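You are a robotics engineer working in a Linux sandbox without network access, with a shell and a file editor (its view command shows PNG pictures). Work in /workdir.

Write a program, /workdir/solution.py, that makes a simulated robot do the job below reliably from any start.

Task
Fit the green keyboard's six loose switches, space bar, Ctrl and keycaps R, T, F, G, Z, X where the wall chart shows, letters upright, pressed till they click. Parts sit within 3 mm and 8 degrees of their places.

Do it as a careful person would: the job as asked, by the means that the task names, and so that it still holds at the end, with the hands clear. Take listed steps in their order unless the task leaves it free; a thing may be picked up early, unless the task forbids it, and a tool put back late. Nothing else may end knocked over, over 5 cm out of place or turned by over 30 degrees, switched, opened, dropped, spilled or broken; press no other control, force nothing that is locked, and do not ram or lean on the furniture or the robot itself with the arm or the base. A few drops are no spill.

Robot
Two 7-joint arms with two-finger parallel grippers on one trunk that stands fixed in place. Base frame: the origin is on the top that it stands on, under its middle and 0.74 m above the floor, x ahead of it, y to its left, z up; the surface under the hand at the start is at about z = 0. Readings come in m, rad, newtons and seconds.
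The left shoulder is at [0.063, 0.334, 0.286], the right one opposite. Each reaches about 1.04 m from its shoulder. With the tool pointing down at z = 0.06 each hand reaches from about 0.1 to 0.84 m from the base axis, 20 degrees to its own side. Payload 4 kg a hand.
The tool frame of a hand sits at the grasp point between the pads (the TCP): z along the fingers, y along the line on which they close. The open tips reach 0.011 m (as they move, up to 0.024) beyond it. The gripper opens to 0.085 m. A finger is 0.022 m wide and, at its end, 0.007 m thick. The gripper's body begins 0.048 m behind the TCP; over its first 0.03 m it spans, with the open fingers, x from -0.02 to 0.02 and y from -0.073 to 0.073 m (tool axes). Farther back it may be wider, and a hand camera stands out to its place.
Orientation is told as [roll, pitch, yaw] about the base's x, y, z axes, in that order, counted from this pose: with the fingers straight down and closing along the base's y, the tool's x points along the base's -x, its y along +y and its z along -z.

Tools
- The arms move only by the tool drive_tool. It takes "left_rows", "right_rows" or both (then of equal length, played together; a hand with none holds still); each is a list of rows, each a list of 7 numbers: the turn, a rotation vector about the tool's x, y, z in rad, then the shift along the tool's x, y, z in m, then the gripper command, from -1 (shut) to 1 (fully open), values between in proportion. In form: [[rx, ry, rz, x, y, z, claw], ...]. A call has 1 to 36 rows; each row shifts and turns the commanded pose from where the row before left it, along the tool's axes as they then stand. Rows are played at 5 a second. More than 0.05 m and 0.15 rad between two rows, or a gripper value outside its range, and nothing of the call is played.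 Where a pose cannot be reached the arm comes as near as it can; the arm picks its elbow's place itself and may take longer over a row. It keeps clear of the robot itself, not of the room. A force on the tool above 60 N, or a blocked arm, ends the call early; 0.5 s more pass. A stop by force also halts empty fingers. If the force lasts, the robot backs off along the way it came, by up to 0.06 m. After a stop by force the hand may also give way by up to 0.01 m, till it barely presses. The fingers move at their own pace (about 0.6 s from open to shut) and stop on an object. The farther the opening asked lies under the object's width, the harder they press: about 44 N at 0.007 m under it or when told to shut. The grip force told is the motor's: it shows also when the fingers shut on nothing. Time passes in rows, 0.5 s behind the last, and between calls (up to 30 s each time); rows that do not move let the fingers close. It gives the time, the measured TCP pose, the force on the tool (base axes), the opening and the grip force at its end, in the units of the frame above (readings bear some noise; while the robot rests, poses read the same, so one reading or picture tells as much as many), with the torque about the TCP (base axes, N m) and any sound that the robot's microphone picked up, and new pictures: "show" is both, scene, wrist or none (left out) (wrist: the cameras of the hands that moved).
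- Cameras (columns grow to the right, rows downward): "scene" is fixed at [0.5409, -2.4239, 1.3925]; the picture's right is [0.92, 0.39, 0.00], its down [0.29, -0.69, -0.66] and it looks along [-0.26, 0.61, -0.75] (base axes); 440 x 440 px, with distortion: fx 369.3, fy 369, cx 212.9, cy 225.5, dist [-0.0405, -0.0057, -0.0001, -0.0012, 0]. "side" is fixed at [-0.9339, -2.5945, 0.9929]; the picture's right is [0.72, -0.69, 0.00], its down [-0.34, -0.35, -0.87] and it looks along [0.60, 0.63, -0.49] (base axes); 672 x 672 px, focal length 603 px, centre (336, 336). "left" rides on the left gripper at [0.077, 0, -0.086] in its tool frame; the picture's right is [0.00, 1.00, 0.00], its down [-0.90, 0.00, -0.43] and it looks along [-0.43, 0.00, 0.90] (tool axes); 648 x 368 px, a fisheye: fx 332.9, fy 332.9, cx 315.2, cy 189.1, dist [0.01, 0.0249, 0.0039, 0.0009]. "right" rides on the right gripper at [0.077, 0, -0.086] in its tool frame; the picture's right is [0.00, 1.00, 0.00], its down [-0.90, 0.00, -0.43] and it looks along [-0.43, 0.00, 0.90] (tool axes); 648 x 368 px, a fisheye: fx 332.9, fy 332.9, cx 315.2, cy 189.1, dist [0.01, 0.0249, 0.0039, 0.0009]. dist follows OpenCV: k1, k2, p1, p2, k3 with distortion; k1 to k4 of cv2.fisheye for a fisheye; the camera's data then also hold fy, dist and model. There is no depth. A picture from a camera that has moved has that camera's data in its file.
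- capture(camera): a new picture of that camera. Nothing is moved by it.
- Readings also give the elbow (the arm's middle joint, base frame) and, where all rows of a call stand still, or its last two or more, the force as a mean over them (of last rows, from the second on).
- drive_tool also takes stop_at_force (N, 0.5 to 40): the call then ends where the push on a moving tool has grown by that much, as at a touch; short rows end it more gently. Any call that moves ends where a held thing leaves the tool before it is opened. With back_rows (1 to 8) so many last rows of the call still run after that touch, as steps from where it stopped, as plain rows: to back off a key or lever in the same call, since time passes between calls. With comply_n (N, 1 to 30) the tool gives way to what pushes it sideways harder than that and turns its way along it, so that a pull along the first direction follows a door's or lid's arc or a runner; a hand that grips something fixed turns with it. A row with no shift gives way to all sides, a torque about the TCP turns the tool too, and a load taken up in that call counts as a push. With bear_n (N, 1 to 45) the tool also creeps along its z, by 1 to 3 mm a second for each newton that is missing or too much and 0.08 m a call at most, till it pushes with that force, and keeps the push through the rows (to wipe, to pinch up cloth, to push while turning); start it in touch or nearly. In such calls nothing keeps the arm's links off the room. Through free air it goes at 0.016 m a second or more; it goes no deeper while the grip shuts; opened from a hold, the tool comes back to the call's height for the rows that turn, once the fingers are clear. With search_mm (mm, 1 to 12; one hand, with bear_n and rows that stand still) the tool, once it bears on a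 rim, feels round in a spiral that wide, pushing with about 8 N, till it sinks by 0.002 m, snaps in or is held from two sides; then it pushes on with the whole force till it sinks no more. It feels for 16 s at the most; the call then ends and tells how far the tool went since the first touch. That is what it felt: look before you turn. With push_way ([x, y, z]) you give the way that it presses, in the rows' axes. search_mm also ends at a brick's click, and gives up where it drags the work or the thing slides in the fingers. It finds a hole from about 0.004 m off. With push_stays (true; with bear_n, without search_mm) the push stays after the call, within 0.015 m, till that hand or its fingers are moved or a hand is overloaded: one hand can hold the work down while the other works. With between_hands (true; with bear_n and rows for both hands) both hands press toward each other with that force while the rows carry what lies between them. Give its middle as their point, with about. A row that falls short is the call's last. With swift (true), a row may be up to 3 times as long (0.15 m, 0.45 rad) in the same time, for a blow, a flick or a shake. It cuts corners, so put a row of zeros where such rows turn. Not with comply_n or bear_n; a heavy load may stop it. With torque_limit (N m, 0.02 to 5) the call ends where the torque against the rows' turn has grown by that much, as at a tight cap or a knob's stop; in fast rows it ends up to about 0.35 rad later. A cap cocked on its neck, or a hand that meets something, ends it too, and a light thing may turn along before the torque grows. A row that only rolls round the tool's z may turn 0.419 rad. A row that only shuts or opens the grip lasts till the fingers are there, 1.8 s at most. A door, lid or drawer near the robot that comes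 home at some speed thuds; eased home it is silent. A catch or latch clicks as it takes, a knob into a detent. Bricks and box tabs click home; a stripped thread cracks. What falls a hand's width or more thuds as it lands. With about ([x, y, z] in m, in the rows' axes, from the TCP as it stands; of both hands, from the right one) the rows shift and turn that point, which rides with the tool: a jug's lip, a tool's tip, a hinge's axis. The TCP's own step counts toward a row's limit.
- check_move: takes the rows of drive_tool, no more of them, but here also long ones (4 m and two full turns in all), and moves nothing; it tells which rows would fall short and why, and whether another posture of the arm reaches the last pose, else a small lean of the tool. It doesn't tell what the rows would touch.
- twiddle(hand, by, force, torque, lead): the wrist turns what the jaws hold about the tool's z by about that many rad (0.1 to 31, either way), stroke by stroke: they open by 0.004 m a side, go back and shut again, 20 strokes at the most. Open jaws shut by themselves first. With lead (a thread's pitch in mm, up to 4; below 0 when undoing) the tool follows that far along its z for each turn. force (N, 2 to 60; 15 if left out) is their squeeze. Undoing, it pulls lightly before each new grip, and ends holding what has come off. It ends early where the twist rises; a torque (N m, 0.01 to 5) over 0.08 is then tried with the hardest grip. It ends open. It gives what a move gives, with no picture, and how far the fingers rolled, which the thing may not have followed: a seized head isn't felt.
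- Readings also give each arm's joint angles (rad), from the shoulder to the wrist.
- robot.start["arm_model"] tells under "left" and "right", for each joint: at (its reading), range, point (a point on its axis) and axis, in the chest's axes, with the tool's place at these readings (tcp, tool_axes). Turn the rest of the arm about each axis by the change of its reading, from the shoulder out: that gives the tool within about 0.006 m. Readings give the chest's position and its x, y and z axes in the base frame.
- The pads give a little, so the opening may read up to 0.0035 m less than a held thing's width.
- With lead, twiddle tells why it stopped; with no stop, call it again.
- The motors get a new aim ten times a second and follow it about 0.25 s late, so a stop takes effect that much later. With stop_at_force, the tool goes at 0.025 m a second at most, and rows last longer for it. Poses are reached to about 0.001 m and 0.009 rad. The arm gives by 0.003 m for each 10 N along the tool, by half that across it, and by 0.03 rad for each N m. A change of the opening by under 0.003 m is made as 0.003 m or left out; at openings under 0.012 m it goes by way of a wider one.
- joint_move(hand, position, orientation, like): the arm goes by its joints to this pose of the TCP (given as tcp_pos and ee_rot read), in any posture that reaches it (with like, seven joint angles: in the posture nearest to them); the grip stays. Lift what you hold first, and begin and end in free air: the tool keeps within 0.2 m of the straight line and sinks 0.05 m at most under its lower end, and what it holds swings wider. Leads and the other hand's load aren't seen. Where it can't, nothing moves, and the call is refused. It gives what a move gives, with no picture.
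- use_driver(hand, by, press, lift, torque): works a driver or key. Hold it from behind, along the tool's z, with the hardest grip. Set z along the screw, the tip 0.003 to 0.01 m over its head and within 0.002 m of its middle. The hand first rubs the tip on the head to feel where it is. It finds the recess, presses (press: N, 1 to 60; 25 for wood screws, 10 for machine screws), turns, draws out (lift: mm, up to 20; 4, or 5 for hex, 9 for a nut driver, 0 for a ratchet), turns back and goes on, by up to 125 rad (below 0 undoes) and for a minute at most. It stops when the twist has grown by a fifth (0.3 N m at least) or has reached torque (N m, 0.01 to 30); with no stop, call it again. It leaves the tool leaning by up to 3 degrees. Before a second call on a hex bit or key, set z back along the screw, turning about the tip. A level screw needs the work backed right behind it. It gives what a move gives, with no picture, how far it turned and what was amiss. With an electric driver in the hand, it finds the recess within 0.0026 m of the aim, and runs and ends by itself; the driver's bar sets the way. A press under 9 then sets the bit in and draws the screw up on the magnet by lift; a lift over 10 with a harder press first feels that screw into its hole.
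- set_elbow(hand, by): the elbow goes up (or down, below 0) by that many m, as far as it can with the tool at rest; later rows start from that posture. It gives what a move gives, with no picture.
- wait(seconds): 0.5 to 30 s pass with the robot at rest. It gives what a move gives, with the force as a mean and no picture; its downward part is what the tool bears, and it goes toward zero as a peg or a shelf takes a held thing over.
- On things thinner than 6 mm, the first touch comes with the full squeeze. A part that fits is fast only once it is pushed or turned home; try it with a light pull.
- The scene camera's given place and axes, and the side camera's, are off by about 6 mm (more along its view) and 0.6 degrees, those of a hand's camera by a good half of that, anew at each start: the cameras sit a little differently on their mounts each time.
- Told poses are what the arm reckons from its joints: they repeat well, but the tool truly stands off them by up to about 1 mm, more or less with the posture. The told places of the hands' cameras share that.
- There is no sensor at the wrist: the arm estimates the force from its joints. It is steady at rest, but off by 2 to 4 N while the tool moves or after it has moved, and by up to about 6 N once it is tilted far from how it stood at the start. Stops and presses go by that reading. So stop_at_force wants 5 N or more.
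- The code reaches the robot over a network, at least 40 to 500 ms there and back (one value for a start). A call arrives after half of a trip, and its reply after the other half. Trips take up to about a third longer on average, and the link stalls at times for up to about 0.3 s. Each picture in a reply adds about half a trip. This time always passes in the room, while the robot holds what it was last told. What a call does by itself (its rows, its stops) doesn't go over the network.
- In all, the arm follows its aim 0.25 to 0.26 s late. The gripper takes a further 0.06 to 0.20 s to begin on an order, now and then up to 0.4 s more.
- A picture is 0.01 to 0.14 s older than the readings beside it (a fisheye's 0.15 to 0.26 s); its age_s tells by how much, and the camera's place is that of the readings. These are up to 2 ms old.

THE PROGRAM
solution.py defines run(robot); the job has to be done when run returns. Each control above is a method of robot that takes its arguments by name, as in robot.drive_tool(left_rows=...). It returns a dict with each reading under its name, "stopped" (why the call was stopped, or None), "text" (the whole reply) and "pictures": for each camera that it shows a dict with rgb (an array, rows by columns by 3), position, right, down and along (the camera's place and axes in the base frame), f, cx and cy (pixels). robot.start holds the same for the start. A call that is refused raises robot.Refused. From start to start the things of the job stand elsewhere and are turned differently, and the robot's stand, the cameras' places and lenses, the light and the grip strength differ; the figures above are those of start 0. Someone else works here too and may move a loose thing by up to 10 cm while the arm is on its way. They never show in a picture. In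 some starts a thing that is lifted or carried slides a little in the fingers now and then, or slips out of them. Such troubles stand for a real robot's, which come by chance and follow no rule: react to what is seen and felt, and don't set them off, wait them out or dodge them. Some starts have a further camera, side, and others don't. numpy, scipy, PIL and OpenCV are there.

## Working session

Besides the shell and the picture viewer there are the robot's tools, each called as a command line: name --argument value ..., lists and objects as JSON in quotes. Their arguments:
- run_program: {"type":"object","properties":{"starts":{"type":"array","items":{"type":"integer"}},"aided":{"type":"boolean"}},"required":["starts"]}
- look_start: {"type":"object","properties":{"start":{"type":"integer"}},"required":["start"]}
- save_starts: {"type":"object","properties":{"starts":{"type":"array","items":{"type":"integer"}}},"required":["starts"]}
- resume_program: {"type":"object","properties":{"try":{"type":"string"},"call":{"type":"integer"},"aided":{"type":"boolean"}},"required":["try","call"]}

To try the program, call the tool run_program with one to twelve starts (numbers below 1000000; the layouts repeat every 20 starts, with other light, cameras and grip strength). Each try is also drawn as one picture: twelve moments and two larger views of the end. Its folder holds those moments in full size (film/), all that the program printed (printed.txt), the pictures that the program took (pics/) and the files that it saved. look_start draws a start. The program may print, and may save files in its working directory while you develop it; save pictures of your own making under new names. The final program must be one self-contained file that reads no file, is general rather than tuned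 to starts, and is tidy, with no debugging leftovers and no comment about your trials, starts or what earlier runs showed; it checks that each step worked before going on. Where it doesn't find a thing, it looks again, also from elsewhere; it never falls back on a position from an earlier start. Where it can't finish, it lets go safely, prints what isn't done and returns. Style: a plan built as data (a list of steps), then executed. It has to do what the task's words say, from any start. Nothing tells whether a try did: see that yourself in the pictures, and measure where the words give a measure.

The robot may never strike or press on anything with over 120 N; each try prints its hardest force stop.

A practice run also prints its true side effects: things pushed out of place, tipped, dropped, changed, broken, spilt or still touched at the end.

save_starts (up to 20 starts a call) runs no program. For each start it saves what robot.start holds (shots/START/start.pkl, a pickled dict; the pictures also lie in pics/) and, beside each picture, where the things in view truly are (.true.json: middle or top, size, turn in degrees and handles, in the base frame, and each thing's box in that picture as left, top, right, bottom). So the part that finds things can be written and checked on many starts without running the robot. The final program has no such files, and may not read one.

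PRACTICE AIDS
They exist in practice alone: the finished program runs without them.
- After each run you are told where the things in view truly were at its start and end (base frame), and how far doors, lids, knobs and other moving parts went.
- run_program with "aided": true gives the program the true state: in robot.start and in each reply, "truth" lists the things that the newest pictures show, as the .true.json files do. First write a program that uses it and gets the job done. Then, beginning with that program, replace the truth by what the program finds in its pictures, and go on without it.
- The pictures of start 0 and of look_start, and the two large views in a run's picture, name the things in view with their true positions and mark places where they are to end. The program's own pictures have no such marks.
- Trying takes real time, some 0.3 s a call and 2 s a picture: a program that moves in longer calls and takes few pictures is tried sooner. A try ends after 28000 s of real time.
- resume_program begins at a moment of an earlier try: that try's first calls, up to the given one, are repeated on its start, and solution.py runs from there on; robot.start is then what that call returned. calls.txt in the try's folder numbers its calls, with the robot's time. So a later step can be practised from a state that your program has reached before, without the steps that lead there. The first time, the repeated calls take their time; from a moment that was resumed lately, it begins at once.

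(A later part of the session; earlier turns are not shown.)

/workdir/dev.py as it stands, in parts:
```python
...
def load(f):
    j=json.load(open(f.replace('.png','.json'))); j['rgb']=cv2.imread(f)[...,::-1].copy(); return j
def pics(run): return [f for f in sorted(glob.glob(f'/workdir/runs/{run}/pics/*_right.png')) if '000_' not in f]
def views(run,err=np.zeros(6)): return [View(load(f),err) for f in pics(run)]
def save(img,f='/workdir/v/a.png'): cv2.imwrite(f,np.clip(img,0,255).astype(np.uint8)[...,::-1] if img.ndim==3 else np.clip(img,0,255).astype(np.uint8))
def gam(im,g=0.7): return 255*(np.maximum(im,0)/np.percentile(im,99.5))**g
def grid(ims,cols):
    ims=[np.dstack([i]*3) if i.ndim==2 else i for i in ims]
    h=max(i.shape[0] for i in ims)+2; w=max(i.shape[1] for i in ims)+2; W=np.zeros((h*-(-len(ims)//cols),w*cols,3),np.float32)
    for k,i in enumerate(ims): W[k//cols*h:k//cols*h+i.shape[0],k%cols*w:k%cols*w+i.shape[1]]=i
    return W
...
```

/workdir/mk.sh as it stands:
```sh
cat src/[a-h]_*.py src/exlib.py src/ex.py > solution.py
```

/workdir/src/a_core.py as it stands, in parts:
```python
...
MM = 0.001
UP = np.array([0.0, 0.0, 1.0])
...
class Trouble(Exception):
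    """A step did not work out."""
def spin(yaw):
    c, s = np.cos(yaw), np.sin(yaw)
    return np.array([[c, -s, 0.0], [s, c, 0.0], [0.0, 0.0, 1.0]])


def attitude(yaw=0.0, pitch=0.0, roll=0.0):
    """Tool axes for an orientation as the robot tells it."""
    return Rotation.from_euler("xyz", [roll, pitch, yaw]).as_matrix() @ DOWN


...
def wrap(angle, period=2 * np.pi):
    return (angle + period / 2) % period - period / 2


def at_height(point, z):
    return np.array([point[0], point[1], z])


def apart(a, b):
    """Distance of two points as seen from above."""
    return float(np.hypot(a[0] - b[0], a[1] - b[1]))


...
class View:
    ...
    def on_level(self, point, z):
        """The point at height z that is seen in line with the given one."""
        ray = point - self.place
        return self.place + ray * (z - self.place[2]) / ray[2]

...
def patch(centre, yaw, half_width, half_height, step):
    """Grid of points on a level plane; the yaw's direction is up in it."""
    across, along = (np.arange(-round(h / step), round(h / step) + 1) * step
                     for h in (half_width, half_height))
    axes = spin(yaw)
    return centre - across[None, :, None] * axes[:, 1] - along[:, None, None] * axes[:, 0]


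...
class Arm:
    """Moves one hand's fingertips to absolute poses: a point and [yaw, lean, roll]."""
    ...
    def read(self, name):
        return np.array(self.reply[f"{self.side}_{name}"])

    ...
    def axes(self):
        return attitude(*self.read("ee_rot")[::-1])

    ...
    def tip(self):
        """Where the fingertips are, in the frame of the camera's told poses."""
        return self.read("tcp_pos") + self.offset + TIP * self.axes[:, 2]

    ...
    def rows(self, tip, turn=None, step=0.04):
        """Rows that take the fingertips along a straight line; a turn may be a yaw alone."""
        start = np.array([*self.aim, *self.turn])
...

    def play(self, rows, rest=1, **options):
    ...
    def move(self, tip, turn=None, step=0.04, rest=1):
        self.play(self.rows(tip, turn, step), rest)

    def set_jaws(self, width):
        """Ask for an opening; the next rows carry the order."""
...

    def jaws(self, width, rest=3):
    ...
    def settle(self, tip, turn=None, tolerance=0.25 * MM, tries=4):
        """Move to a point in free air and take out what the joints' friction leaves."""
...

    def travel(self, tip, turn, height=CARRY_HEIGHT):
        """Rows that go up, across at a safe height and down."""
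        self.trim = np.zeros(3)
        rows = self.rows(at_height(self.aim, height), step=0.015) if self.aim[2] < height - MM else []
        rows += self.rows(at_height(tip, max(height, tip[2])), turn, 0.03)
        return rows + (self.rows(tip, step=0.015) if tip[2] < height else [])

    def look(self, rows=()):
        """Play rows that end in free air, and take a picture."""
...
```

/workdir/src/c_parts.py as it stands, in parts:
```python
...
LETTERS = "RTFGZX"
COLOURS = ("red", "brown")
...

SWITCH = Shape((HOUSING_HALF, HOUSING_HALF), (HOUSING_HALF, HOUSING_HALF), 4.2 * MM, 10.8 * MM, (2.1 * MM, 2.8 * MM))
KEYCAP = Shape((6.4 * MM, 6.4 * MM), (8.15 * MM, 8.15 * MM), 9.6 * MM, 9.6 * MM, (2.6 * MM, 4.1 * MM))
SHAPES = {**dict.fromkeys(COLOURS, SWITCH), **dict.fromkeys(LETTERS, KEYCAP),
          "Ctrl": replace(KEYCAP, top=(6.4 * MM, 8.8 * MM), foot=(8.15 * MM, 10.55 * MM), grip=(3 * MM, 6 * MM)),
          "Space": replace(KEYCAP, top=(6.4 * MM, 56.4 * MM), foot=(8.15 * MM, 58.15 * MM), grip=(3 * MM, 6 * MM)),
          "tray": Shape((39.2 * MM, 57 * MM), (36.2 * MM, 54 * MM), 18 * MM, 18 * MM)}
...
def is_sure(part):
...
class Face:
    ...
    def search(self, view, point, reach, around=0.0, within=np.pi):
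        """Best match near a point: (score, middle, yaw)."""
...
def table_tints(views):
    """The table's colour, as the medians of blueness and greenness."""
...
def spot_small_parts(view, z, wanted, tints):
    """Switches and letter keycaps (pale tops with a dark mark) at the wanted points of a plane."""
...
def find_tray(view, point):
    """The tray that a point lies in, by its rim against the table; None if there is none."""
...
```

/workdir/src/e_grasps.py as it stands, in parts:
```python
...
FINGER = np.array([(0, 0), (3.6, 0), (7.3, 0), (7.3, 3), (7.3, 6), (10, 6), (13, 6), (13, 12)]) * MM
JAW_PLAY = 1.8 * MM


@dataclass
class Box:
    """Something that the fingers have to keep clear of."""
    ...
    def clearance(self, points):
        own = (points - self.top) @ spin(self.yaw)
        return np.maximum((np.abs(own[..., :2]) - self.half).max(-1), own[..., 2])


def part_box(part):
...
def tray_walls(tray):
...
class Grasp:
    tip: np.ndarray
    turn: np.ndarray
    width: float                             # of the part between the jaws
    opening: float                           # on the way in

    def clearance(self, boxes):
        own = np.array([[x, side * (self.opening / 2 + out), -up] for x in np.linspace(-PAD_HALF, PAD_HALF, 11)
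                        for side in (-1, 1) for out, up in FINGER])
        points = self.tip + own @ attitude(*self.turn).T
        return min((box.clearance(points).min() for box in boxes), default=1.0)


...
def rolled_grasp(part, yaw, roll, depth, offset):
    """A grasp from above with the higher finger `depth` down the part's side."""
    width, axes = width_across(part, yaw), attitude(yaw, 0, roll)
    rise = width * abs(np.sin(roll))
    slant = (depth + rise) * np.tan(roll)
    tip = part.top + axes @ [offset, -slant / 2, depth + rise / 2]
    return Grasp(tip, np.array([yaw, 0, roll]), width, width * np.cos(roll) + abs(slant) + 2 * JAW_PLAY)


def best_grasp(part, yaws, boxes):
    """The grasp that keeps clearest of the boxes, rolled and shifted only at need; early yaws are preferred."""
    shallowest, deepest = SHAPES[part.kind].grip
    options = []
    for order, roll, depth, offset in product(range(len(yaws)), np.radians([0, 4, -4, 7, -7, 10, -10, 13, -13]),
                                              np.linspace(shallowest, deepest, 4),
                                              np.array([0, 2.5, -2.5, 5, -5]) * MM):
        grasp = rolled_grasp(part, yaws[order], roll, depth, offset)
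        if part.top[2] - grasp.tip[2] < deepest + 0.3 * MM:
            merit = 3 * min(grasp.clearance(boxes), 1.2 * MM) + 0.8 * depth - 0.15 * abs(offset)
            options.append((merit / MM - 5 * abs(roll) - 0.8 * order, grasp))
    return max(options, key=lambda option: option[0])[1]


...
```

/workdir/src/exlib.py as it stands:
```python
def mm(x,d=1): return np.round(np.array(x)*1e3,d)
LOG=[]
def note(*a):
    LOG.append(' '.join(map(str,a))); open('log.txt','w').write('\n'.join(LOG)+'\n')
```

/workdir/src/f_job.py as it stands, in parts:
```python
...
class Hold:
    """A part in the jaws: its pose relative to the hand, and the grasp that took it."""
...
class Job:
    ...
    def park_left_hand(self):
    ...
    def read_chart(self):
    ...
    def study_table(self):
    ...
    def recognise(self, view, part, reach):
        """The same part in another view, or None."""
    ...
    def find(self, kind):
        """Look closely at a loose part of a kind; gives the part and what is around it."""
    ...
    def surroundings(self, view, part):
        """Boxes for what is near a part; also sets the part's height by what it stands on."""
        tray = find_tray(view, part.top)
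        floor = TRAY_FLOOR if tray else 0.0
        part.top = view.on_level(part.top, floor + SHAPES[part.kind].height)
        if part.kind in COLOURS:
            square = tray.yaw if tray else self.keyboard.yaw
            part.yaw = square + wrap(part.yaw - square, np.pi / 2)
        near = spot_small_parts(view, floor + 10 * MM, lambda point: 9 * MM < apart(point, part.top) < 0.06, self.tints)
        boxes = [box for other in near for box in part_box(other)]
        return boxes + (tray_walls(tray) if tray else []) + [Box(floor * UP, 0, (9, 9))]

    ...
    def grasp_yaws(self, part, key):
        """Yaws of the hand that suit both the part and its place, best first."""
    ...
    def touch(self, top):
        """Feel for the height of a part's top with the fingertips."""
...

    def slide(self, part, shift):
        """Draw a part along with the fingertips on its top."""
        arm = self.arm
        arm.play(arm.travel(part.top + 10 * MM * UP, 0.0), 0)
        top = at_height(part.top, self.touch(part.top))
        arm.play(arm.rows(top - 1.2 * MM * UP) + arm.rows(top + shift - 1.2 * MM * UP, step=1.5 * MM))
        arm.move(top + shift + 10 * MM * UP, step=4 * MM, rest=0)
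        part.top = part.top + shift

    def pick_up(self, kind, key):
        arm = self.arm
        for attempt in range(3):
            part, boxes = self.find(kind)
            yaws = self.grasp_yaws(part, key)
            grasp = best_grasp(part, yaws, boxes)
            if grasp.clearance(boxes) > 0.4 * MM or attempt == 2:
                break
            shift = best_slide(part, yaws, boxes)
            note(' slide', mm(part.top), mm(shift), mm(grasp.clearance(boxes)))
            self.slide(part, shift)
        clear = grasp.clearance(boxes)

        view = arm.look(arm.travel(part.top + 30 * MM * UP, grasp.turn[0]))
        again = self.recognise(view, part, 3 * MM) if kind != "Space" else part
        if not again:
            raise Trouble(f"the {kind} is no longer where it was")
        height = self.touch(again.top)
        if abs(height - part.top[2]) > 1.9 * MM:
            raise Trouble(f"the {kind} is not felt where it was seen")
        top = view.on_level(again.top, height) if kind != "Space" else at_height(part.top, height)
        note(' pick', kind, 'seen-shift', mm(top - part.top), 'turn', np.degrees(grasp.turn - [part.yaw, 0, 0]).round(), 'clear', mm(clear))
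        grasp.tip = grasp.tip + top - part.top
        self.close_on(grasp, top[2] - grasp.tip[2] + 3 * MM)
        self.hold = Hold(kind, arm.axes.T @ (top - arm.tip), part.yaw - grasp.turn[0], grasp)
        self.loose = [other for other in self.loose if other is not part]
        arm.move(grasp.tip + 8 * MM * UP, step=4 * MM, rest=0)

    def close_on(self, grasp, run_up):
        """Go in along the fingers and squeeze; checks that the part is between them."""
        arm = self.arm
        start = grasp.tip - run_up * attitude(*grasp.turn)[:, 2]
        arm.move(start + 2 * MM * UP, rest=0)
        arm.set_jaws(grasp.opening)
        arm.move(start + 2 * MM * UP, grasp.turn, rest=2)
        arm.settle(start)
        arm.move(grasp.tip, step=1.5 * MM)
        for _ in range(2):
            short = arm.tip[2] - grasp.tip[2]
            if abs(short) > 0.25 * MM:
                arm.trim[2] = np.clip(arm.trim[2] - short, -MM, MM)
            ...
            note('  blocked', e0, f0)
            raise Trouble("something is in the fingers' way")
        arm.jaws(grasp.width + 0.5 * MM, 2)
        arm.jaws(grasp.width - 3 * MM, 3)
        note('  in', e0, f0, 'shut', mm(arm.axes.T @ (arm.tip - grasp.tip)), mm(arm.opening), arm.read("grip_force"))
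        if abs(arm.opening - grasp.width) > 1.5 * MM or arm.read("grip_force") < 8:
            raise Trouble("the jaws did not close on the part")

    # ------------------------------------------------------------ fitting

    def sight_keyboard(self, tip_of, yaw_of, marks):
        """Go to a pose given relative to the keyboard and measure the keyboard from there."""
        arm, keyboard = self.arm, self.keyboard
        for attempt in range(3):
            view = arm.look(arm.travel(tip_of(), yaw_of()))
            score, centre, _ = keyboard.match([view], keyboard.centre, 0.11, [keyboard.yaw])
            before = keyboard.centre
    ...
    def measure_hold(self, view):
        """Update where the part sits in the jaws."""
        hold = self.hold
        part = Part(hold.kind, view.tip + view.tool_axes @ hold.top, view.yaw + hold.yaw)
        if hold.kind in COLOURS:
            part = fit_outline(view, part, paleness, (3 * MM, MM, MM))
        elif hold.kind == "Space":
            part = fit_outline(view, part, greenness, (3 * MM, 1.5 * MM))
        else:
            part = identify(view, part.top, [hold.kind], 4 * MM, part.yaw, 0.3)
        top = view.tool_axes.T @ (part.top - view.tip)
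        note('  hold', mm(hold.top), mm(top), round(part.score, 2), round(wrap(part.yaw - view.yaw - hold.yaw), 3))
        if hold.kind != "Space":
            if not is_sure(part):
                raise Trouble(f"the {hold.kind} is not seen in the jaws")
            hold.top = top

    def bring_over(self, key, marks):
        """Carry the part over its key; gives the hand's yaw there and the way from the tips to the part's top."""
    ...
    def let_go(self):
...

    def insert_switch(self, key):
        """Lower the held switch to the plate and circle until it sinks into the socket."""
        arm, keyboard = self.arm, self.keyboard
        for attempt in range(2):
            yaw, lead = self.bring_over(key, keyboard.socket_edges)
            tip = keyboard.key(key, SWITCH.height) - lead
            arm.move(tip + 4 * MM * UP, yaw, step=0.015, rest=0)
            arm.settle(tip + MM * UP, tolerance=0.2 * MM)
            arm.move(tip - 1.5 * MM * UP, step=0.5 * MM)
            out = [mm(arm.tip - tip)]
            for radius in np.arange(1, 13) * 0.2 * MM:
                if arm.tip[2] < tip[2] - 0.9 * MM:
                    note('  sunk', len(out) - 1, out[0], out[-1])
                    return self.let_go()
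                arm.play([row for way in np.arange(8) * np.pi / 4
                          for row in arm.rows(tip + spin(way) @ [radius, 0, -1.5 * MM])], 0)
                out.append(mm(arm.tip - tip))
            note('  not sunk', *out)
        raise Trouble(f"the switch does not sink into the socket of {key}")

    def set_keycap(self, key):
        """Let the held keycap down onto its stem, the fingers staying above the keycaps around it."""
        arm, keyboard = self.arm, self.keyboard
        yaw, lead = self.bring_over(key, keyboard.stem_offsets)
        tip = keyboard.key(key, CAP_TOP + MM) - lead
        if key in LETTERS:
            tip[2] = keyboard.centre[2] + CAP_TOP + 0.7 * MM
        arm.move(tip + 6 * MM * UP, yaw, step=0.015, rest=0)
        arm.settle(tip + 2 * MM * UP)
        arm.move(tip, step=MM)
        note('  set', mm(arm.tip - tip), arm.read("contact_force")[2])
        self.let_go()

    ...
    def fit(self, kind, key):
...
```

```bash
cd /workdir; cat runs/021_start74/log.txt | cut -c1-200
```

```text
kb 0.3085895 [276.9  38.6  13.9] 0.03999999999999938
loose X F T R Z G Space Ctrl red red red brown red brown
== red 0 39.0
 seen red ('red', 0.92)
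 pick red seen-shift [-0.   0.1  0. ] turn [-0.  0.  0.] clear 1.6
  in [0.4 0.2 0.1] 1.8 shut [0.4 0.2 0.1] 12.8 18.9
  kb 0.37 [ 0.2 -0.1]
  hold [ 4.6 -0.2 -2.9] [ 1.7 -0.  -2.9] 1.0 0.003
  sunk 8 [ 0.6 -0.6  0.5] [-0.1 -0.8 -1.1]
  kb 0.27 [-0.2 -0.5]
  on key ('red', 0.87, [-0.4, -0.3], np.float64(-0.8))
  press heard: clickheard: snap [(6.6, 7.1), (6.4, 11.9), (5.8, 17.4)]
== red - 121.9
 seen red ('red', 0.88)
 pick red seen-shift [-0.5  0.4  0. ] turn [-0.  0.  0.] clear 3.1
  in [-0.5  0.3 -0.5] 1.5 shut [-0.5  0.3 -0.5] 12.8 19.4
  kb 0.39 [0.4 0. ]
  hold [ 0.5 -0.3 -2.3] [ 0.2  0.  -2.3] 1.0 0.003
  sunk 10 [0.3 0.1 0.7] [-0.3 -0.2 -1. ]
  kb 0.28 [-0.4 -0. ]
  on key ('red', 0.88, [-0.4, -0.2], np.float64(-1.4))
  press heard: clickheard: snap [(6.9, 8.2), (5.8, 14.1)]
== red = 191.4
 seen red ('red', 0.85)
 pick red seen-shift [-0.4  0.1 -0.2] turn [ 0.  0. -4.] clear 1.3
  in [0.  0.3 0.7] 2.2 shut [0.  0.3 0.6] 13.2 19.6
  kb 0.39 [0.2 0. ]
  hold [-0.  -0.4 -3.4] [-0.6  0.  -3.4] 1.0 -0.008
  not sunk [ 0.4 -0.4  0.6] [ 0.6 -0.3  0.6] [ 0.8 -0.2  0.6] [ 0.9 -0.1  0.6] [ 0.9 -0.1  0.6] [1.  0.1 0.8] [1.2 0.2 0.8] [1.  0.1 0.8] [1.  0.2 0.8] [1.1 0.1 0.8] [1.2 0.  0.8] [0.5 0.2 0.7] [ 0.4 
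  kb 0.37 [ 0.7 -0.8]
  hold [-0.6  0.  -3.4] [-0.7  0.  -3.4] 0.97 -0.002
  sunk 5 [-0.3  0.4  0. ] [ 0.4 -1.  -1.2]
  kb 0.28 [ 0.1 -0.4]
  on key ('red', 0.89, [-0.4, 0.0], np.float64(-0.1))
  press heard: clickheard: snap [(6.9, 7.1), (6.5, 14.9), (5.6, 17.8)]
== red Back 288.7
 seen red ('red', 0.87)
 pick red seen-shift [-0.9 -0.4  0. ] turn [-0.  0.  4.] clear 1.3
  in [-0.2 -0.8 -0. ] 1.4 shut [-0.2 -0.7 -0.1] 13.2 18.3
  kb 0.39 [-0.3  0.2]
  hold [ 0.2  0.8 -2.9] [-0.5 -0.1 -2.9] 1.0 0.001
  sunk 11 [0.2 0.5 0.9] [ 0.6 -0.7 -1. ]
  kb 0.3 [ 0.5 -1.1]
  on key ('red', 0.88, [-0.4, -0.0], np.float64(0.3))
  press heard: clickheard: snap [(6.7, 8.6), (5.7, 14.3)]
== brown Home 361.4
 seen brown ('brown', 0.84)
 pick brown seen-shift [-1.2 -0.   0.1] turn [-0.  0.  0.] clear 7.9
  in [-0.3  0.2 -0.2] 1.6 shut [-0.2  0.3 -0.1] 12.8 18.9
  kb 0.4 [-0.4  0.5]
  hold [ 0.2 -0.3 -2.7] [-0.1 -0.4 -2.7] 0.86 -0.004
  not sunk [0.1 0.1 1. ] [0.1 0.3 1. ] [0.2 0.2 1. ] [0.2 0.3 1. ] [-0.   0.6  1. ] [ 0.4 -0.   1. ] [-0.  -0.1  1. ] [ 0.5 -0.5  0.9] [ 0.3 -0.4  0.9] [ 0.5 -0.3  0.9] [-0.  -0.7  0.9] [ 0.9 -0.2  0.
  kb 0.4 [-0.8  0.6]
  hold [-0.1 -0.4 -2.7] [-0.1 -0.3 -2.7] 0.97 -0.006
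  sunk 9 [-0.2  0.   1. ] [ 0.1 -0.9 -1.4]
  kb 0.29 [ 0.6 -0.5]
  on key ('brown', 0.89, [-0.3, -0.2], np.float64(0.1))
  press heard: clickheard: snap [(6.7, 7.8), (5.9, 13.8)]
== brown O 463.0
 seen brown ('brown', 0.84)
 pick brown seen-shift [-1.2 -0.3  0.1] turn [ 0.  0. -4.] clear 1.3
  in [ 0.2  0.6 -0.6] 0.7 shut [-0.2  0.6 -2.4] 9.2 7.4
TROUBLE the jaws did not close on the part
== Space Space 486.1
 seen Space ('Space', 0.67)
 pick Space seen-shift [ 0.   0.  -0.2] turn [-90.   0.   0.] clear 3.6
  in [-0.2  0.3  0.5] 0.2 shut [-0.2  0.3  0.4] 16.0 19.6
  kb 0.22 [ 0.6 -0.2]
  hold [ 0.2 -0.3 -6.4] [ 0.8 -1.2 -6.4] 0.81 -0.01
  set [ 0.4 -0.1  0.3] 1.2
  kb 0.31 [-0.5 -0.1]
  on key ('Space', 0.86, [0.0, 0.3], np.float64(0.7))
  press heard: snap [(17.0, 8.2), (16.8, 14.7), (16.7, 18.6), (16.6, 23.0), (15.8, 26.8)]
== Ctrl Ctrl 542.1
 seen Ctrl ('Ctrl', 0.84)
 pick Ctrl seen-shift [ 0.2  0.2 -0.2] turn [180.   0.   0.] clear 3.6
  in [-0.7 -0.3  0.1] 0.2 shut [-0.7 -0.3  0.1] 20.8 20.4
  kb 0.2 [0.5 0.3]
  hold [ 0.7  0.3 -6.1] [ 1.3 -0.1 -6.1] 0.7 0.03
  set [-0.4  0.1  0.3] 0.5
  kb 0.26 [-0.3 -0.3]
  on key ('Ctrl', 0.83, [-0.4, -0.1], np.float64(0.9))
  press heard: snap [(16.8, 6.6), (16.6, 11.4), (16.5, 13.3), (15.7, 15.8)]
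== R R 601.1
 seen R ('R', 0.93)
 slide [381.2 169.5  13.6] [ 10.6 -10.6   0. ] -0.7
 seen R ('R', 0.93)
 pick R seen-shift [ 0.2  0.2 -0.4] turn [0. 0. 0.] clear 1.5
  in [-0.   0.5  0.2] 1.3 shut [-0.   0.5  0.2] 16.0 20.7
  kb 0.33 [-0.2  0.5]
  hold [ 5.  -0.5 -4.3] [ 4.2 -0.1 -4.3] 0.93 0.021
  set [-0.  -0.3 -0.1] 0.9
  kb 0.27 [-0.3 -0.4]
  on key ('R', 0.92, [-0.4, -0.2], np.float64(1.9))
  press heard: snap [(17.0, 6.2), (16.8, 11.5), (16.6, 14.9), (15.5, 17.6)]
== T T 661.9
 seen T ('T', 0.95)
 pick T seen-shift [ 0.1  0.3 -0.3] turn [-0.  0.  0.] clear 1.5
  in [-0.6 -0.   0. ] 1.8 shut [-0.5 -0.   0. ] 16.0 19.1
  kb 0.33 [-0.1  0.2]
  hold [ 0.5  0.  -4.1] [ 0.3  0.1 -4.1] 0.95 0.007
  set [ 0.3 -0.6  0.4] 2.4
  kb 0.29 [ 0.3 -0.1]
  on key ('T', 0.94, [-0.2, 0.4], np.float64(-0.9))
  press heard: snap [(16.8, 8.2), (16.6, 14.1), (15.5, 16.9)]
== F F 707.2
 seen F ('F', 0.95)
 pick F seen-shift [-0.5 -0.1 -0.5] turn [  0.   0. -10.] clear 1.5
  in [-0.5 -0.3 -0.8] 0.8 shut [-0.4 -0.3 -0.8] 16.4 16.4
TROUBLE the right arm stopped: stopped in row 7 (right hand): the held thing left the tool; the commanded pose is now the measured one
== G G 732.3
 seen G ('G', 0.89)
 pick G seen-shift [-0.1  0.3 -0.2] turn [-90.   0.  10.] clear 1.2
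  in [-0.2 -0.5 -0.1] 1.9 shut [-0.1 -0.1 -0.5] 16.4 19.1
  kb 0.22 [0.2 0.1]
  hold [ 0.1  0.6 -3.5] [ 0.1  0.1 -3.5] 0.7 0.152
TROUBLE the G is not seen in the jaws
== Z Z 757.9
 seen Z ('Z', 0.94)
 pick Z seen-shift [-0.1  0.2 -0.4] turn [-0.  0.  0.] clear 2.4
  in [0.1 0.1 0.1] 0.4 shut [0.2 0.3 0.1] 16.0 20.2
  kb 0.26 [0.  0.3]
  hold [-0.2 -0.3 -4.2] [ 0.3  0.1 -4.2] 0.94 -0.01
  set [-0.4 -0.5 -0.3] 0.6
  kb 0.31 [-0.  -0.1]
  on key ('Z', 0.93, [0.1, -0.3], np.float64(-1.2))
  press heard: snap [(16.9, 7.3), (16.7, 12.5), (16.6, 14.2), (15.5, 16.8)]
== X X 801.6
 seen X ('X', 0.94)
 pick X seen-shift [ 0.6  0.3 -0.3] turn [-90.   0.  10.] clear 1.0
TROUBLE the right arm stopped: stopped in row 3 (right hand): the held thing left the tool; the commanded pose is now the measured one
```

```bash
cd /workdir; cat > /tmp/t.py <<'E'
exec(open('/workdir/dev.py').read())
r='021_start60'
T={int(l.split()[0]):float(l.split()[1]) for l in open(f'runs/{r}/calls.txt')}
F=pics(r); t=[T[int(f.split('/')[-1][:3])] for f in F]
def at(x): return F[int(np.argmin(np.abs(np.array(t)-x)))]
print([(f.split('/')[-1][:3],x) for f,x in zip(F,t) if 540<x<580 or 700<x<740 or 223<x<252 or x>784])
sel=[f for f,x in zip(F,t) if 540<x<575][:3]+[[f for f,x in zip(F,t) if x<=y][-1] for y in (251,735.3,815)]
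ims=[gam(load(f)['rgb'].astype(np.float32)) for f in sel]
save(grid([cv2.resize(i[0:200,170:470],None,fx=1.4,fy=1.4,interpolation=cv2.INTER_CUBIC) for i in ims[:3]]+[cv2.resize(i[170:270,240:390],None,fx=2.8,fy=2.8,interpolation=cv2.INTER_CUBIC) for i in ims[3:]],3))
E
python3 /tmp/t.py
```

```text
Traceback (most recent call last):
  File "/tmp/t.py", line 4, in <module>
    F=pics(r); t=[T[int(f.split('/')[-1][:3])] for f in F]
                  ~^^^^^^^^^^^^^^^^^^^^^^^^^^^
KeyError: 474
```

View /workdir/v/a.png

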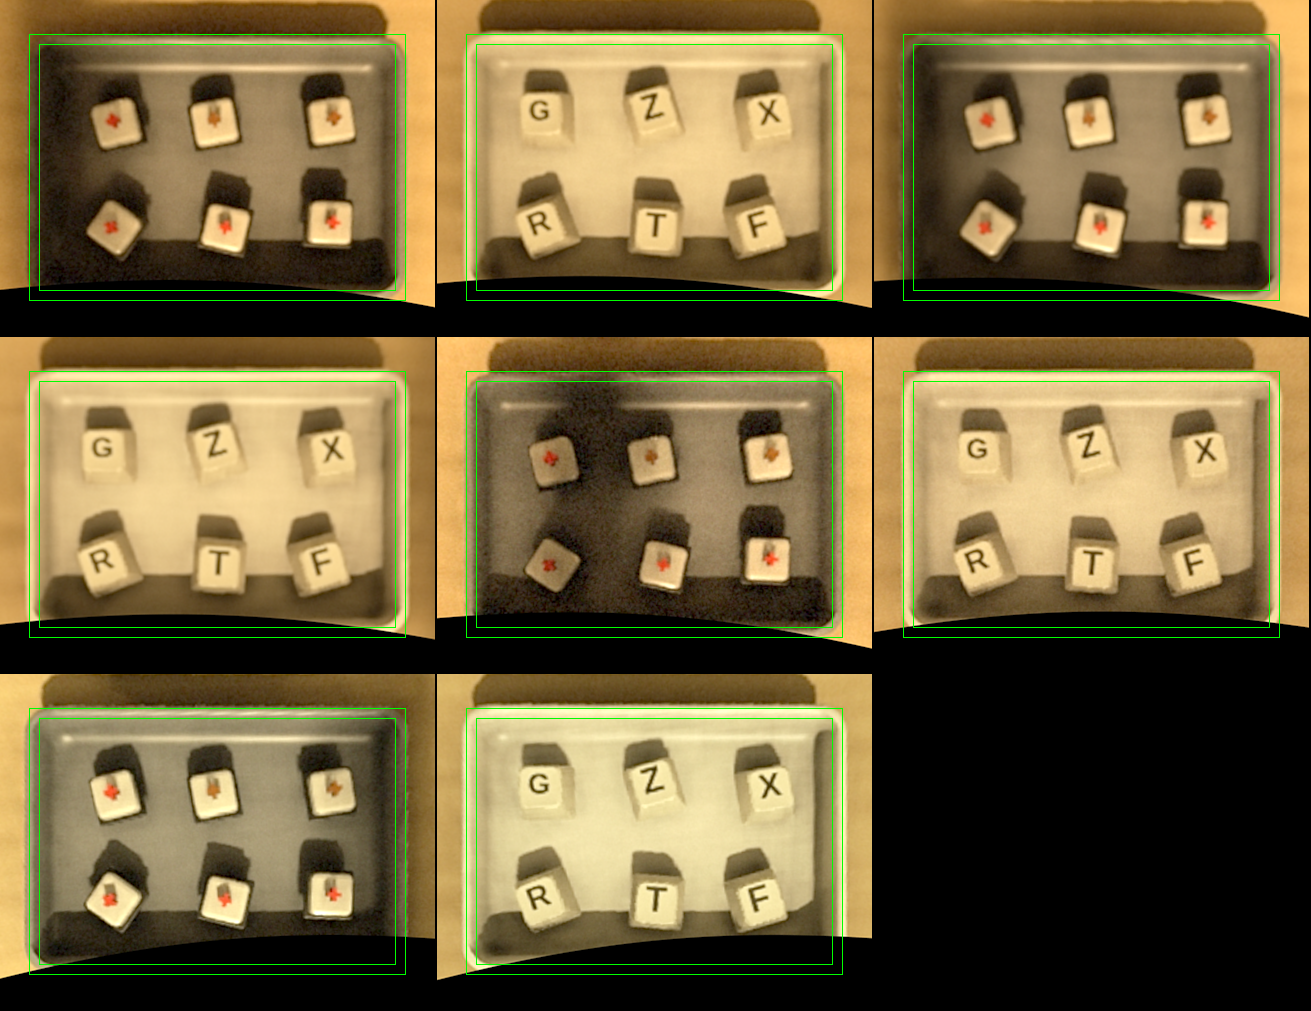

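```bash
cd /workdir; cat > /tmp/t.py <<'E'
exec(open('/workdir/dev.py').read())
r='021_start60'
V=views(r)
for i,v in enumerate(V):
    if i>50: print(i,mm(v.tip,0),round(v.yaw,2),end='; ')
E
python3 /tmp/t.py
```

```text
51 [295. 129.  49.] 0.05; 52 [350. 132.  49.] 0.05; 53 [456. 135.  49.] 0.0; 54 [401. 138.  42.] 0.21; 55 [275. 143.  49.] 0.05; 56 [330. 147.  49.] 0.05; 57 [496. 199.  49.] -0.0; 58 [442. 201.  43.] -1.64; 59 [275. 124.  49.] -1.52; 60 [495. 164.  48.] -0.0; 61 [441. 167.  42.] 0.2; 62 [253. 190.  49.] 0.05; 63 [308. 191.  48.] 0.05; 64 [489. 128.  49.] -0.0; 65 [436. 131.  42.] -1.47; 66 [253. 170.  48.] -1.53; 
```

```bash
cd /workdir; cat > /tmp/t.py <<'E'
exec(open('/workdir/dev.py').read())
V=views('021_start60')
for i,v in enumerate(V):
    if 12<i<48: print(i,mm(v.tip,0),round(v.yaw,2),end='; ')
k=[i for i,v in enumerate(V) if abs(v.tip[0]-0.4375)<0.002 and abs(v.tip[1]-0.22)<0.002][0]
ims=[gam(V[i].rgb) for i in (k,k+1,k+2,55,59,66)]
save(grid([cv2.resize(i[0:200,170:470],None,fx=1.4,fy=1.4,interpolation=cv2.INTER_CUBIC) for i in ims[:3]]+[cv2.resize(i[170:270,240:390],None,fx=2.8,fy=2.8,interpolation=cv2.INTER_CUBIC) for i in ims[3:]],3))
E
python3 /tmp/t.py
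```

```text
13 [443.  71.  50.] -0.01; 14 [387.  71.  44.] -0.49; 15 [315.  47.  50.] 0.04; 16 [315.  47.  50.] 0.04; 17 [447.  36.  49.] 0.0; 18 [392.  37.  45.] -0.1; 19 [317.  26.  50.] 0.05; 20 [372.  29.  50.] 0.05; 21 [453.   4.  50.] -0.01; 22 [398.   5.  45.] 0.09; 23 [319.   8.  50.] 0.05; 24 [475.  73.  49.] -0.0; 25 [421.  75.  45.] 0.36; 26 [320. -19.  50.] 0.04; 27 [319. -21.  50.] 0.04; 28 [480.  43.  50.] -0.0; 29 [424.  44.  45.] 0.3; 30 [322. -50.  50.] 0.04; 31 [322. -50.  50.] 0.04; 32 [485.   8.  50.] 0.0; 33 [430.   9.  45.] 0.28; 34 [ 497. -116.   50.] -0.01; 35 [ 441. -114.   40.] -0.64; 36 [ 386. -143.   50.] -0.0; 37 [ 329. -143.   39.] -1.5; 38 [230. 229.  49.] -3.09; 39 [286. 231.  49.] 0.05; 40 [439. 221.  49.] -0.0; 41 [448. 211.  49.] -0.0; 42 [461. 198.  49.] -0.0; 43 [407. 197.  39.] 0.31; 44 [436. 185.  48.] -0.0; 45 [ 411. -200.  159.] -0.0; 46 [ 251. -200.  159.] -0.0; 47 [252. 171. 158.] -0.0; 
```

View /workdir/v/a.png

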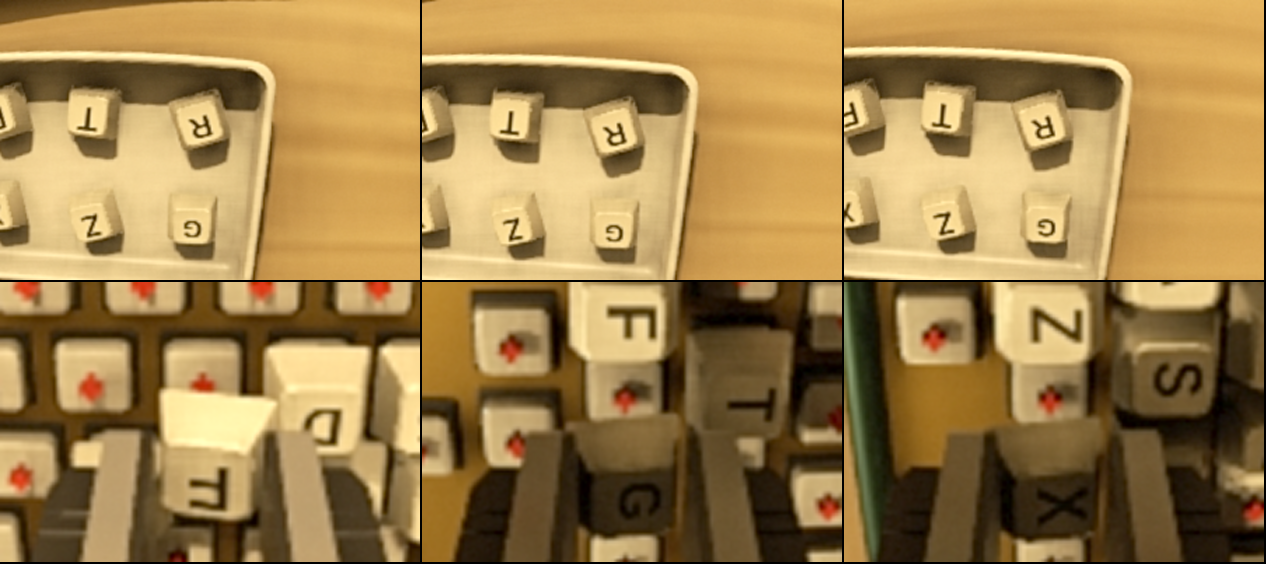

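```bash
cd /workdir
python3 - <<'E'
s=open('src/e_grasps.py').read()
a=s.index('def best_grasp')
s=s[:a]+'''def plan_grasp(part, yaws, boxes, square):
    """The poses of the way in, the last being the one to squeeze at; early yaws are preferred.

    A part too near a wall is first caged by its top edges and drawn clear, turning to the yaw `square`.
    """
    shallowest, deepest = SHAPES[part.kind].grip
    turn = wrap(square - part.yaw, np.pi / 2)

    def room(grasp):
        return min(grasp.clearance(boxes), 1.2 * MM) / MM

    options = []
    for (order, yaw), offset in product(enumerate(yaws), np.array([0, 2.5, -2.5, 5, -5]) * MM):
        cost = 1.5 * order + 0.15 * abs(offset) / MM
        for depth in (shallowest, deepest):
            grasp = rolled_grasp(part, yaw, 0.0, depth, offset)
            options.append((4 * room(grasp) + 0.8 * depth / MM - cost, [grasp]))
        for side in (-1, 1):
            entry = max((rolled_grasp(part, yaw, side * roll, CAGE_DEPTH, offset) for roll in (0, 0.07, 0.12, 0.17)),
                        key=room)
            for way in np.arange(4, 13, 2) * MM:
                moved = replace(part, top=part.top - side * way * spin(yaw + turn)[:, 1], yaw=part.yaw + turn)
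                grasp = rolled_grasp(moved, yaw + turn, 0.0, deepest, offset)
                merit = 2 * room(entry) + 2 * min(room(entry), 0) + 2 * room(grasp) + 2 * min(room(grasp), 0)
                options.append((merit + 0.8 * deepest / MM - cost - 2.5 - 0.05 * way / MM, [entry, grasp]))
    return max(options, key=lambda option: option[0])[1]
'''
s=s.replace("JAW_PLAY = 1.8 * MM\n","JAW_PLAY = 1.8 * MM\nCAGE_DEPTH = 1.8 * MM\n")
s=s.replace("np.maximum((np.abs(own[..., :2]) - self.half).max(-1), own[..., 2])","np.maximum((np.abs(own[..., :2]) - self.half).max(-1), own[..., 2] + 0.7 * MM)")
s=s.replace('''    width: float                             # of the part between the jaws
''','''    top: np.ndarray                          # of the part
    width: float                             # of the part between the jaws
''')
s=s.replace("return Grasp(tip, np.array([yaw, 0, roll]), width, width * np.cos(roll) + abs(slant) + 2 * JAW_PLAY)","opening = width * np.cos(roll) + abs(slant) + 2 * JAW_PLAY\n    return Grasp(tip, np.array([yaw, 0, roll]), part.top, width, opening)")
open('src/e_grasps.py','w').write(s)
s=open('src/c_parts.py').read()
s=s.replace("(2.1 * MM, 2.8 * MM)","(2.6 * MM, 2.9 * MM)").replace("(2.6 * MM, 4.1 * MM)","(3.2 * MM, 4.2 * MM)")
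open('src/c_parts.py','w').write(s)
E
cat > /tmp/t.py <<'E'
exec(open('/workdir/dev.py').read())
import time
for s in (41,58):
    err=np.load(f'runs/014_start{s}/cal.npy'); V=views(f'014_start{s}',err[:6]); tints=table_tints(V[1:5])
    for i in (13,15):
        v=V[i]; p=v.tip-spin(v.yaw)@[0.055,0,0]; t=find_tray(v,p)
        P=spot_small_parts(v,0.0148 if i==13 else 0.0136,lambda q:apart(q,p)<0.055,tints)
        P.sort(key=lambda q:(LETTERS.find(q.kind),q.kind!='red',q.top[0]))
        for k,q in enumerate(P):
            if i==13: q.yaw=t.yaw+wrap(q.yaw-t.yaw,np.pi/2)
            B=tray_walls(t)+[b for r in P[k+1:] for b in part_box(r)]; t0=time.time()
            G=plan_grasp(q,[q.yaw,q.yaw-np.pi/2],B,t.yaw)
            print(q.kind,round(np.degrees(q.yaw-t.yaw)),*[f"| yaw {np.degrees(g.turn[0]-q.yaw):.0f} roll {np.degrees(g.turn[2]):.0f} own {attitude(*g.turn).T@(g.tip-g.top)*1e3} by {mm(g.top-q.top)[:2]} clear {g.clearance(B)*1e3:.1f}" for g in G],round(time.time()-t0,1))
E
python3 /tmp/t.py
```

```text
red -36 | yaw 0 roll 0 own [-5.  -0.   2.6] by [0. 0.] clear 0.9 0.2
red -13 | yaw 0 roll 0 own [-2.5  0.   2.9] by [0. 0.] clear 3.2 0.2
red -2 | yaw 0 roll 0 own [0.  0.  2.6] by [0. 0.] clear 0.9 0.2
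red 15 | yaw 0 roll 0 own [0.  0.  2.6] by [0. 0.] clear 0.9 0.2
brown 11 | yaw 0 roll 0 own [0.  0.  2.9] by [0. 0.] clear 7.7 0.2
brown 9 | yaw 0 roll 0 own [0.  0.  2.6] by [0. 0.] clear 0.9 0.1
R 22 | yaw 0 roll 0 own [0.  0.  1.8] by [0. 0.] clear -1.4 | yaw -22 roll 0 own [0.  0.  4.2] by [ 0.3 -6. ] clear 1.7 0.3
T -5 | yaw 0 roll 0 own [0.  0.  4.2] by [0. 0.] clear 2.5 0.2
F 17 | yaw 0 roll -4 own [-2.5   0.1   2.37] by [0. 0.] clear 1.3 | yaw -17 roll 0 own [-2.5 -0.   4.2] by [-0.2  4. ] clear 2.5 0.2
G 3 | yaw 0 roll 4 own [ 0.   -0.1   2.37] by [0. 0.] clear 1.1 | yaw -3 roll 0 own [0.  0.  4.2] by [ 0.3 -6. ] clear 1.3 0.2
Z 16 | yaw 0 roll 0 own [0.  0.  4.2] by [0. 0.] clear 2.4 0.2
X 10 | yaw -90 roll 4 own [-0.   -0.1   2.37] by [0. 0.] clear 1.3 | yaw -100 roll 0 own [0.  0.  4.2] by [-4.  -0.2] clear 2.1 0.1
red -34 | yaw 0 roll 0 own [-5.   0.   2.6] by [0. 0.] clear 0.9 0.2
red -13 | yaw 0 roll 0 own [-2.5  0.   2.9] by [0. 0.] clear 3.5 0.2
red -3 | yaw 0 roll 0 own [0.  0.  2.6] by [0. 0.] clear 0.9 0.2
red 14 | yaw 0 roll 0 own [0.  0.  2.6] by [0. 0.] clear 0.9 0.2
brown 11 | yaw 0 roll 0 own [0.  0.  2.9] by [0. 0.] clear 7.5 0.2
brown 9 | yaw 0 roll 0 own [0.  0.  2.6] by [0. 0.] clear 0.9 0.2
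R 23 | yaw 0 roll 0 own [0.  0.  1.8] by [0. 0.] clear -1.4 | yaw -23 roll 0 own [0.  0.  4.2] by [ 0.6 -6. ] clear 1.8 0.2
T -5 | yaw 0 roll 0 own [0.  0.  4.2] by [0. 0.] clear 2.5 0.2
F 17 | yaw 0 roll -4 own [-2.5   0.1   2.37] by [0. 0.] clear 1.3 | yaw -17 roll 0 own [-2.5  0.   4.2] by [-0.4  4. ] clear 2.5 0.2
G -1 | yaw 0 roll 4 own [ 0.   -0.1   2.37] by [0. 0.] clear 1.3 | yaw 1 roll 0 own [0.  0.  4.2] by [ 0.6 -6. ] clear 1.3 0.2
Z 16 | yaw 0 roll 0 own [0.  0.  4.2] by [0. 0.] clear 2.4 0.2
X 10 | yaw -90 roll 4 own [-0.   -0.1   2.37] by [0. 0.] clear 1.3 | yaw -100 roll 0 own [0.  0.  4.2] by [-4.  -0.4] clear 2.4 0.1
```

```bash
cd /workdir; python3 - <<'E'
s=open('src/a_core.py').read()
s=s.replace('''    def travel(self''','''    def lower_to(self, tip):
        """Creep down to a point without overshooting it; tells whether it is reached."""
        self.move(tip + 0.6 * MM * UP, step=1.5 * MM)
        for _ in range(5):
            short = self.tip[2] - tip[2]
            if short < 0.15 * MM:
                break
            self.move(self.aim - self.trim - min(short, 0.5 * MM) * UP)
        return self.tip[2] < tip[2] + 0.7 * MM

    def travel(self''')
open('src/a_core.py','w').write(s)

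s=open('src/f_job.py').read()
a=s.index('    def slide(self'); b=s.index('    # ------------------------------------------------------------ fitting')
s=s[:a]+'''    def pick_up(self, kind, key):
        arm = self.arm
        part, (boxes, square) = self.find(kind)
        poses = plan_grasp(part, self.grasp_yaws(part, key), boxes, square)
        view = arm.look(arm.travel(part.top + 30 * MM * UP, poses[0].turn[0]))
        again = self.recognise(view, part, 3 * MM) if kind != "Space" else part
        if not again:
            raise Trouble(f"the {kind} is no longer where it was")
        height = self.touch(again.top)
        if abs(height - part.top[2]) > 1.9 * MM:
            raise Trouble(f"the {kind} is not felt where it was seen")
        shift = (view.on_level(again.top, height) if kind != "Space" else at_height(part.top, height)) - part.top
        note(' pick', kind, 'seen-shift', mm(shift), 'turn', np.degrees(poses[0].turn - [part.yaw, 0, 0]).round(), 'clear', mm([pose.clearance(boxes) for pose in poses]))
        poses = [replace(pose, tip=pose.tip + shift, top=pose.top + shift) for pose in poses]
        self.close_on(poses)
        self.hold = Hold(kind, arm.axes.T @ (poses[-1].top - arm.tip), part.yaw - poses[0].turn[0], poses[-1])
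        self.loose = [other for other in self.loose if other is not part]
        arm.move(poses[-1].tip + 8 * MM * UP, step=4 * MM, rest=0)

    def close_on(self, poses):
        """Go in through the poses of a grasp and squeeze; checks that the part is between the jaws."""
        arm, entry, grasp = self.arm, poses[0], poses[-1]
        start = entry.tip - (entry.top[2] - entry.tip[2] + 3 * MM) * attitude(*entry.turn)[:, 2]
        arm.move(start + 2 * MM * UP, rest=0)
        arm.set_jaws(entry.opening)
        arm.move(start + 2 * MM * UP, entry.turn, rest=2)
        arm.settle(start)
        clear = arm.lower_to(entry.tip)
        note('  in', mm(arm.axes.T @ (arm.tip - entry.tip)), arm.read("contact_force")[2])
        if clear:
            arm.jaws(entry.opening - 3 * MM, 2)
        if clear and grasp is not entry:
            arm.move(at_height(grasp.tip, entry.tip[2]), [grasp.turn[0], *entry.turn[1:]], step=MM, rest=0)
            arm.move(at_height(grasp.tip, entry.tip[2]), grasp.turn, rest=0)
            clear = arm.lower_to(grasp.tip)
            note('  in2', mm(arm.axes.T @ (arm.tip - grasp.tip)), arm.read("contact_force")[2], mm(arm.opening))
        if not clear:
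            raise Trouble("something is in the fingers' way")
        arm.jaws(grasp.width - 3 * MM, 3)
        note('  shut', mm(arm.axes.T @ (arm.tip - grasp.tip)), mm(arm.opening), arm.read("grip_force"))
        if abs(arm.opening - grasp.width) > 1.5 * MM or arm.read("grip_force") < 8:
            raise Trouble("the jaws did not close on the part")

'''+s[b:]
s=s.replace('''        if part.kind in COLOURS:
            square = tray.yaw if tray else self.keyboard.yaw
            part.yaw = square + wrap(part.yaw - square, np.pi / 2)
''','''        square = tray.yaw if tray else self.keyboard.yaw
        if part.kind in COLOURS:
            part.yaw = square + wrap(part.yaw - square, np.pi / 2)
''')
s=s.replace("return boxes + (tray_walls(tray) if tray else []) + [Box(floor * UP, 0, (9, 9))]","return boxes + (tray_walls(tray) if tray else []) + [Box(floor * UP, 0, (9, 9))], square")
s=s.replace('''            if not is_sure(part):
                raise Trouble(f"the {hold.kind} is not seen in the jaws")''','''            if part.score < 0.55:
                raise Trouble(f"the {hold.kind} is not seen in the jaws")''')
a=s.index('    def insert_switch'); b=s.index('    def set_keycap')
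s=s[:a]+'''    def insert_switch(self, key):
        """Tap the held switch on the plate, each time where the socket most likely is, until it sinks in."""
        arm, keyboard = self.arm, self.keyboard
        for attempt in range(2):
            yaw, lead = self.bring_over(key, keyboard.socket_edges)
            tip = keyboard.key(key, SWITCH.height) - lead
            places = patch(np.zeros(3), 0, 2 * MM, 2 * MM, 0.1 * MM)
            likely = 1 / (1 + (np.linalg.norm(places, axis=-1) / (0.6 * MM)) ** 2) ** 2
            arm.move(tip + 4 * MM * UP, yaw, step=0.015, rest=0)
            target, slack, plate, out = np.array([1.5, 1.5, 0]) * MM, np.zeros(3), 0.0, []
            for tap in range(20):
                over = tip + target + slack + plate * UP
                arm.play(arm.rows(at_height(arm.aim, over[2] + MM)) + arm.rows(over + 1.5 * MM * UP)
                         + arm.rows(over - 1.8 * MM * UP, step=1.2 * MM))
                landed = arm.tip - tip
                out.append(' '.join(map(str, mm(landed))))
                if tap and landed[2] < plate - 0.75 * MM:
                    note('  sunk', tap, '|'.join(out))
                    return self.let_go()
                plate = max(plate, landed[2]) if tap else landed[2]
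                slack = np.clip(slack + 0.6 * at_height(target - landed, 0), -MM, MM)
                likely[np.all(np.abs(places - landed)[..., :2] < 0.25 * MM, -1)] *= 0.15
                target = places.reshape(-1, 3)[cv2.blur(likely, (5, 5)).argmax()]
            note('  not sunk', '|'.join(out))
        raise Trouble(f"the switch does not sink into the socket of {key}")

'''+s[b:]
open('src/f_job.py','w').write(s)
s=open('src/exlib.py').read()
s=s.replace("LOG.append(' '.join(map(str,a)))","LOG.append(f'#{PICS[0]} '+' '.join(map(str,a)))")
s+='''PICS=[-1]
_look=Arm.look
def _counted(self,rows=()):
    v=_look(self,rows); PICS[0]+=1; return v
Arm.look=_counted
'''
open('src/exlib.py','w').write(s)
E
cat > src/ex.py <<'E'
def run(robot):
    job=Job(robot); job.park_left_hand(); job.read_chart(); job.study_table()
    plan=[(c,k) for k,c in job.chart.items()]+[(k,k) for k in ('Space','Ctrl',*LETTERS)]
    for kind,key in plan:
        note('==',kind,key,job.arm.reply['time'])
        try: job.fit(kind,key)
        except Trouble as e:
            note('TROUBLE',e); print(key,str(e)[:90])
            if job.hold and job.arm.read('grip_force')>8 and job.arm.opening>job.hold.grasp.width-0.002:
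                job.arm.play(job.arm.travel(job.hold.grasp.tip+0.0005*UP,job.hold.grasp.turn))
            job.arm.jaws(0.02); job.hold=None
    job.arm.play(job.arm.travel(np.array([0.35,0,0.2]),0))
E
sh mk.sh; python3 -c "import solution"
```

```text
(no output)
```

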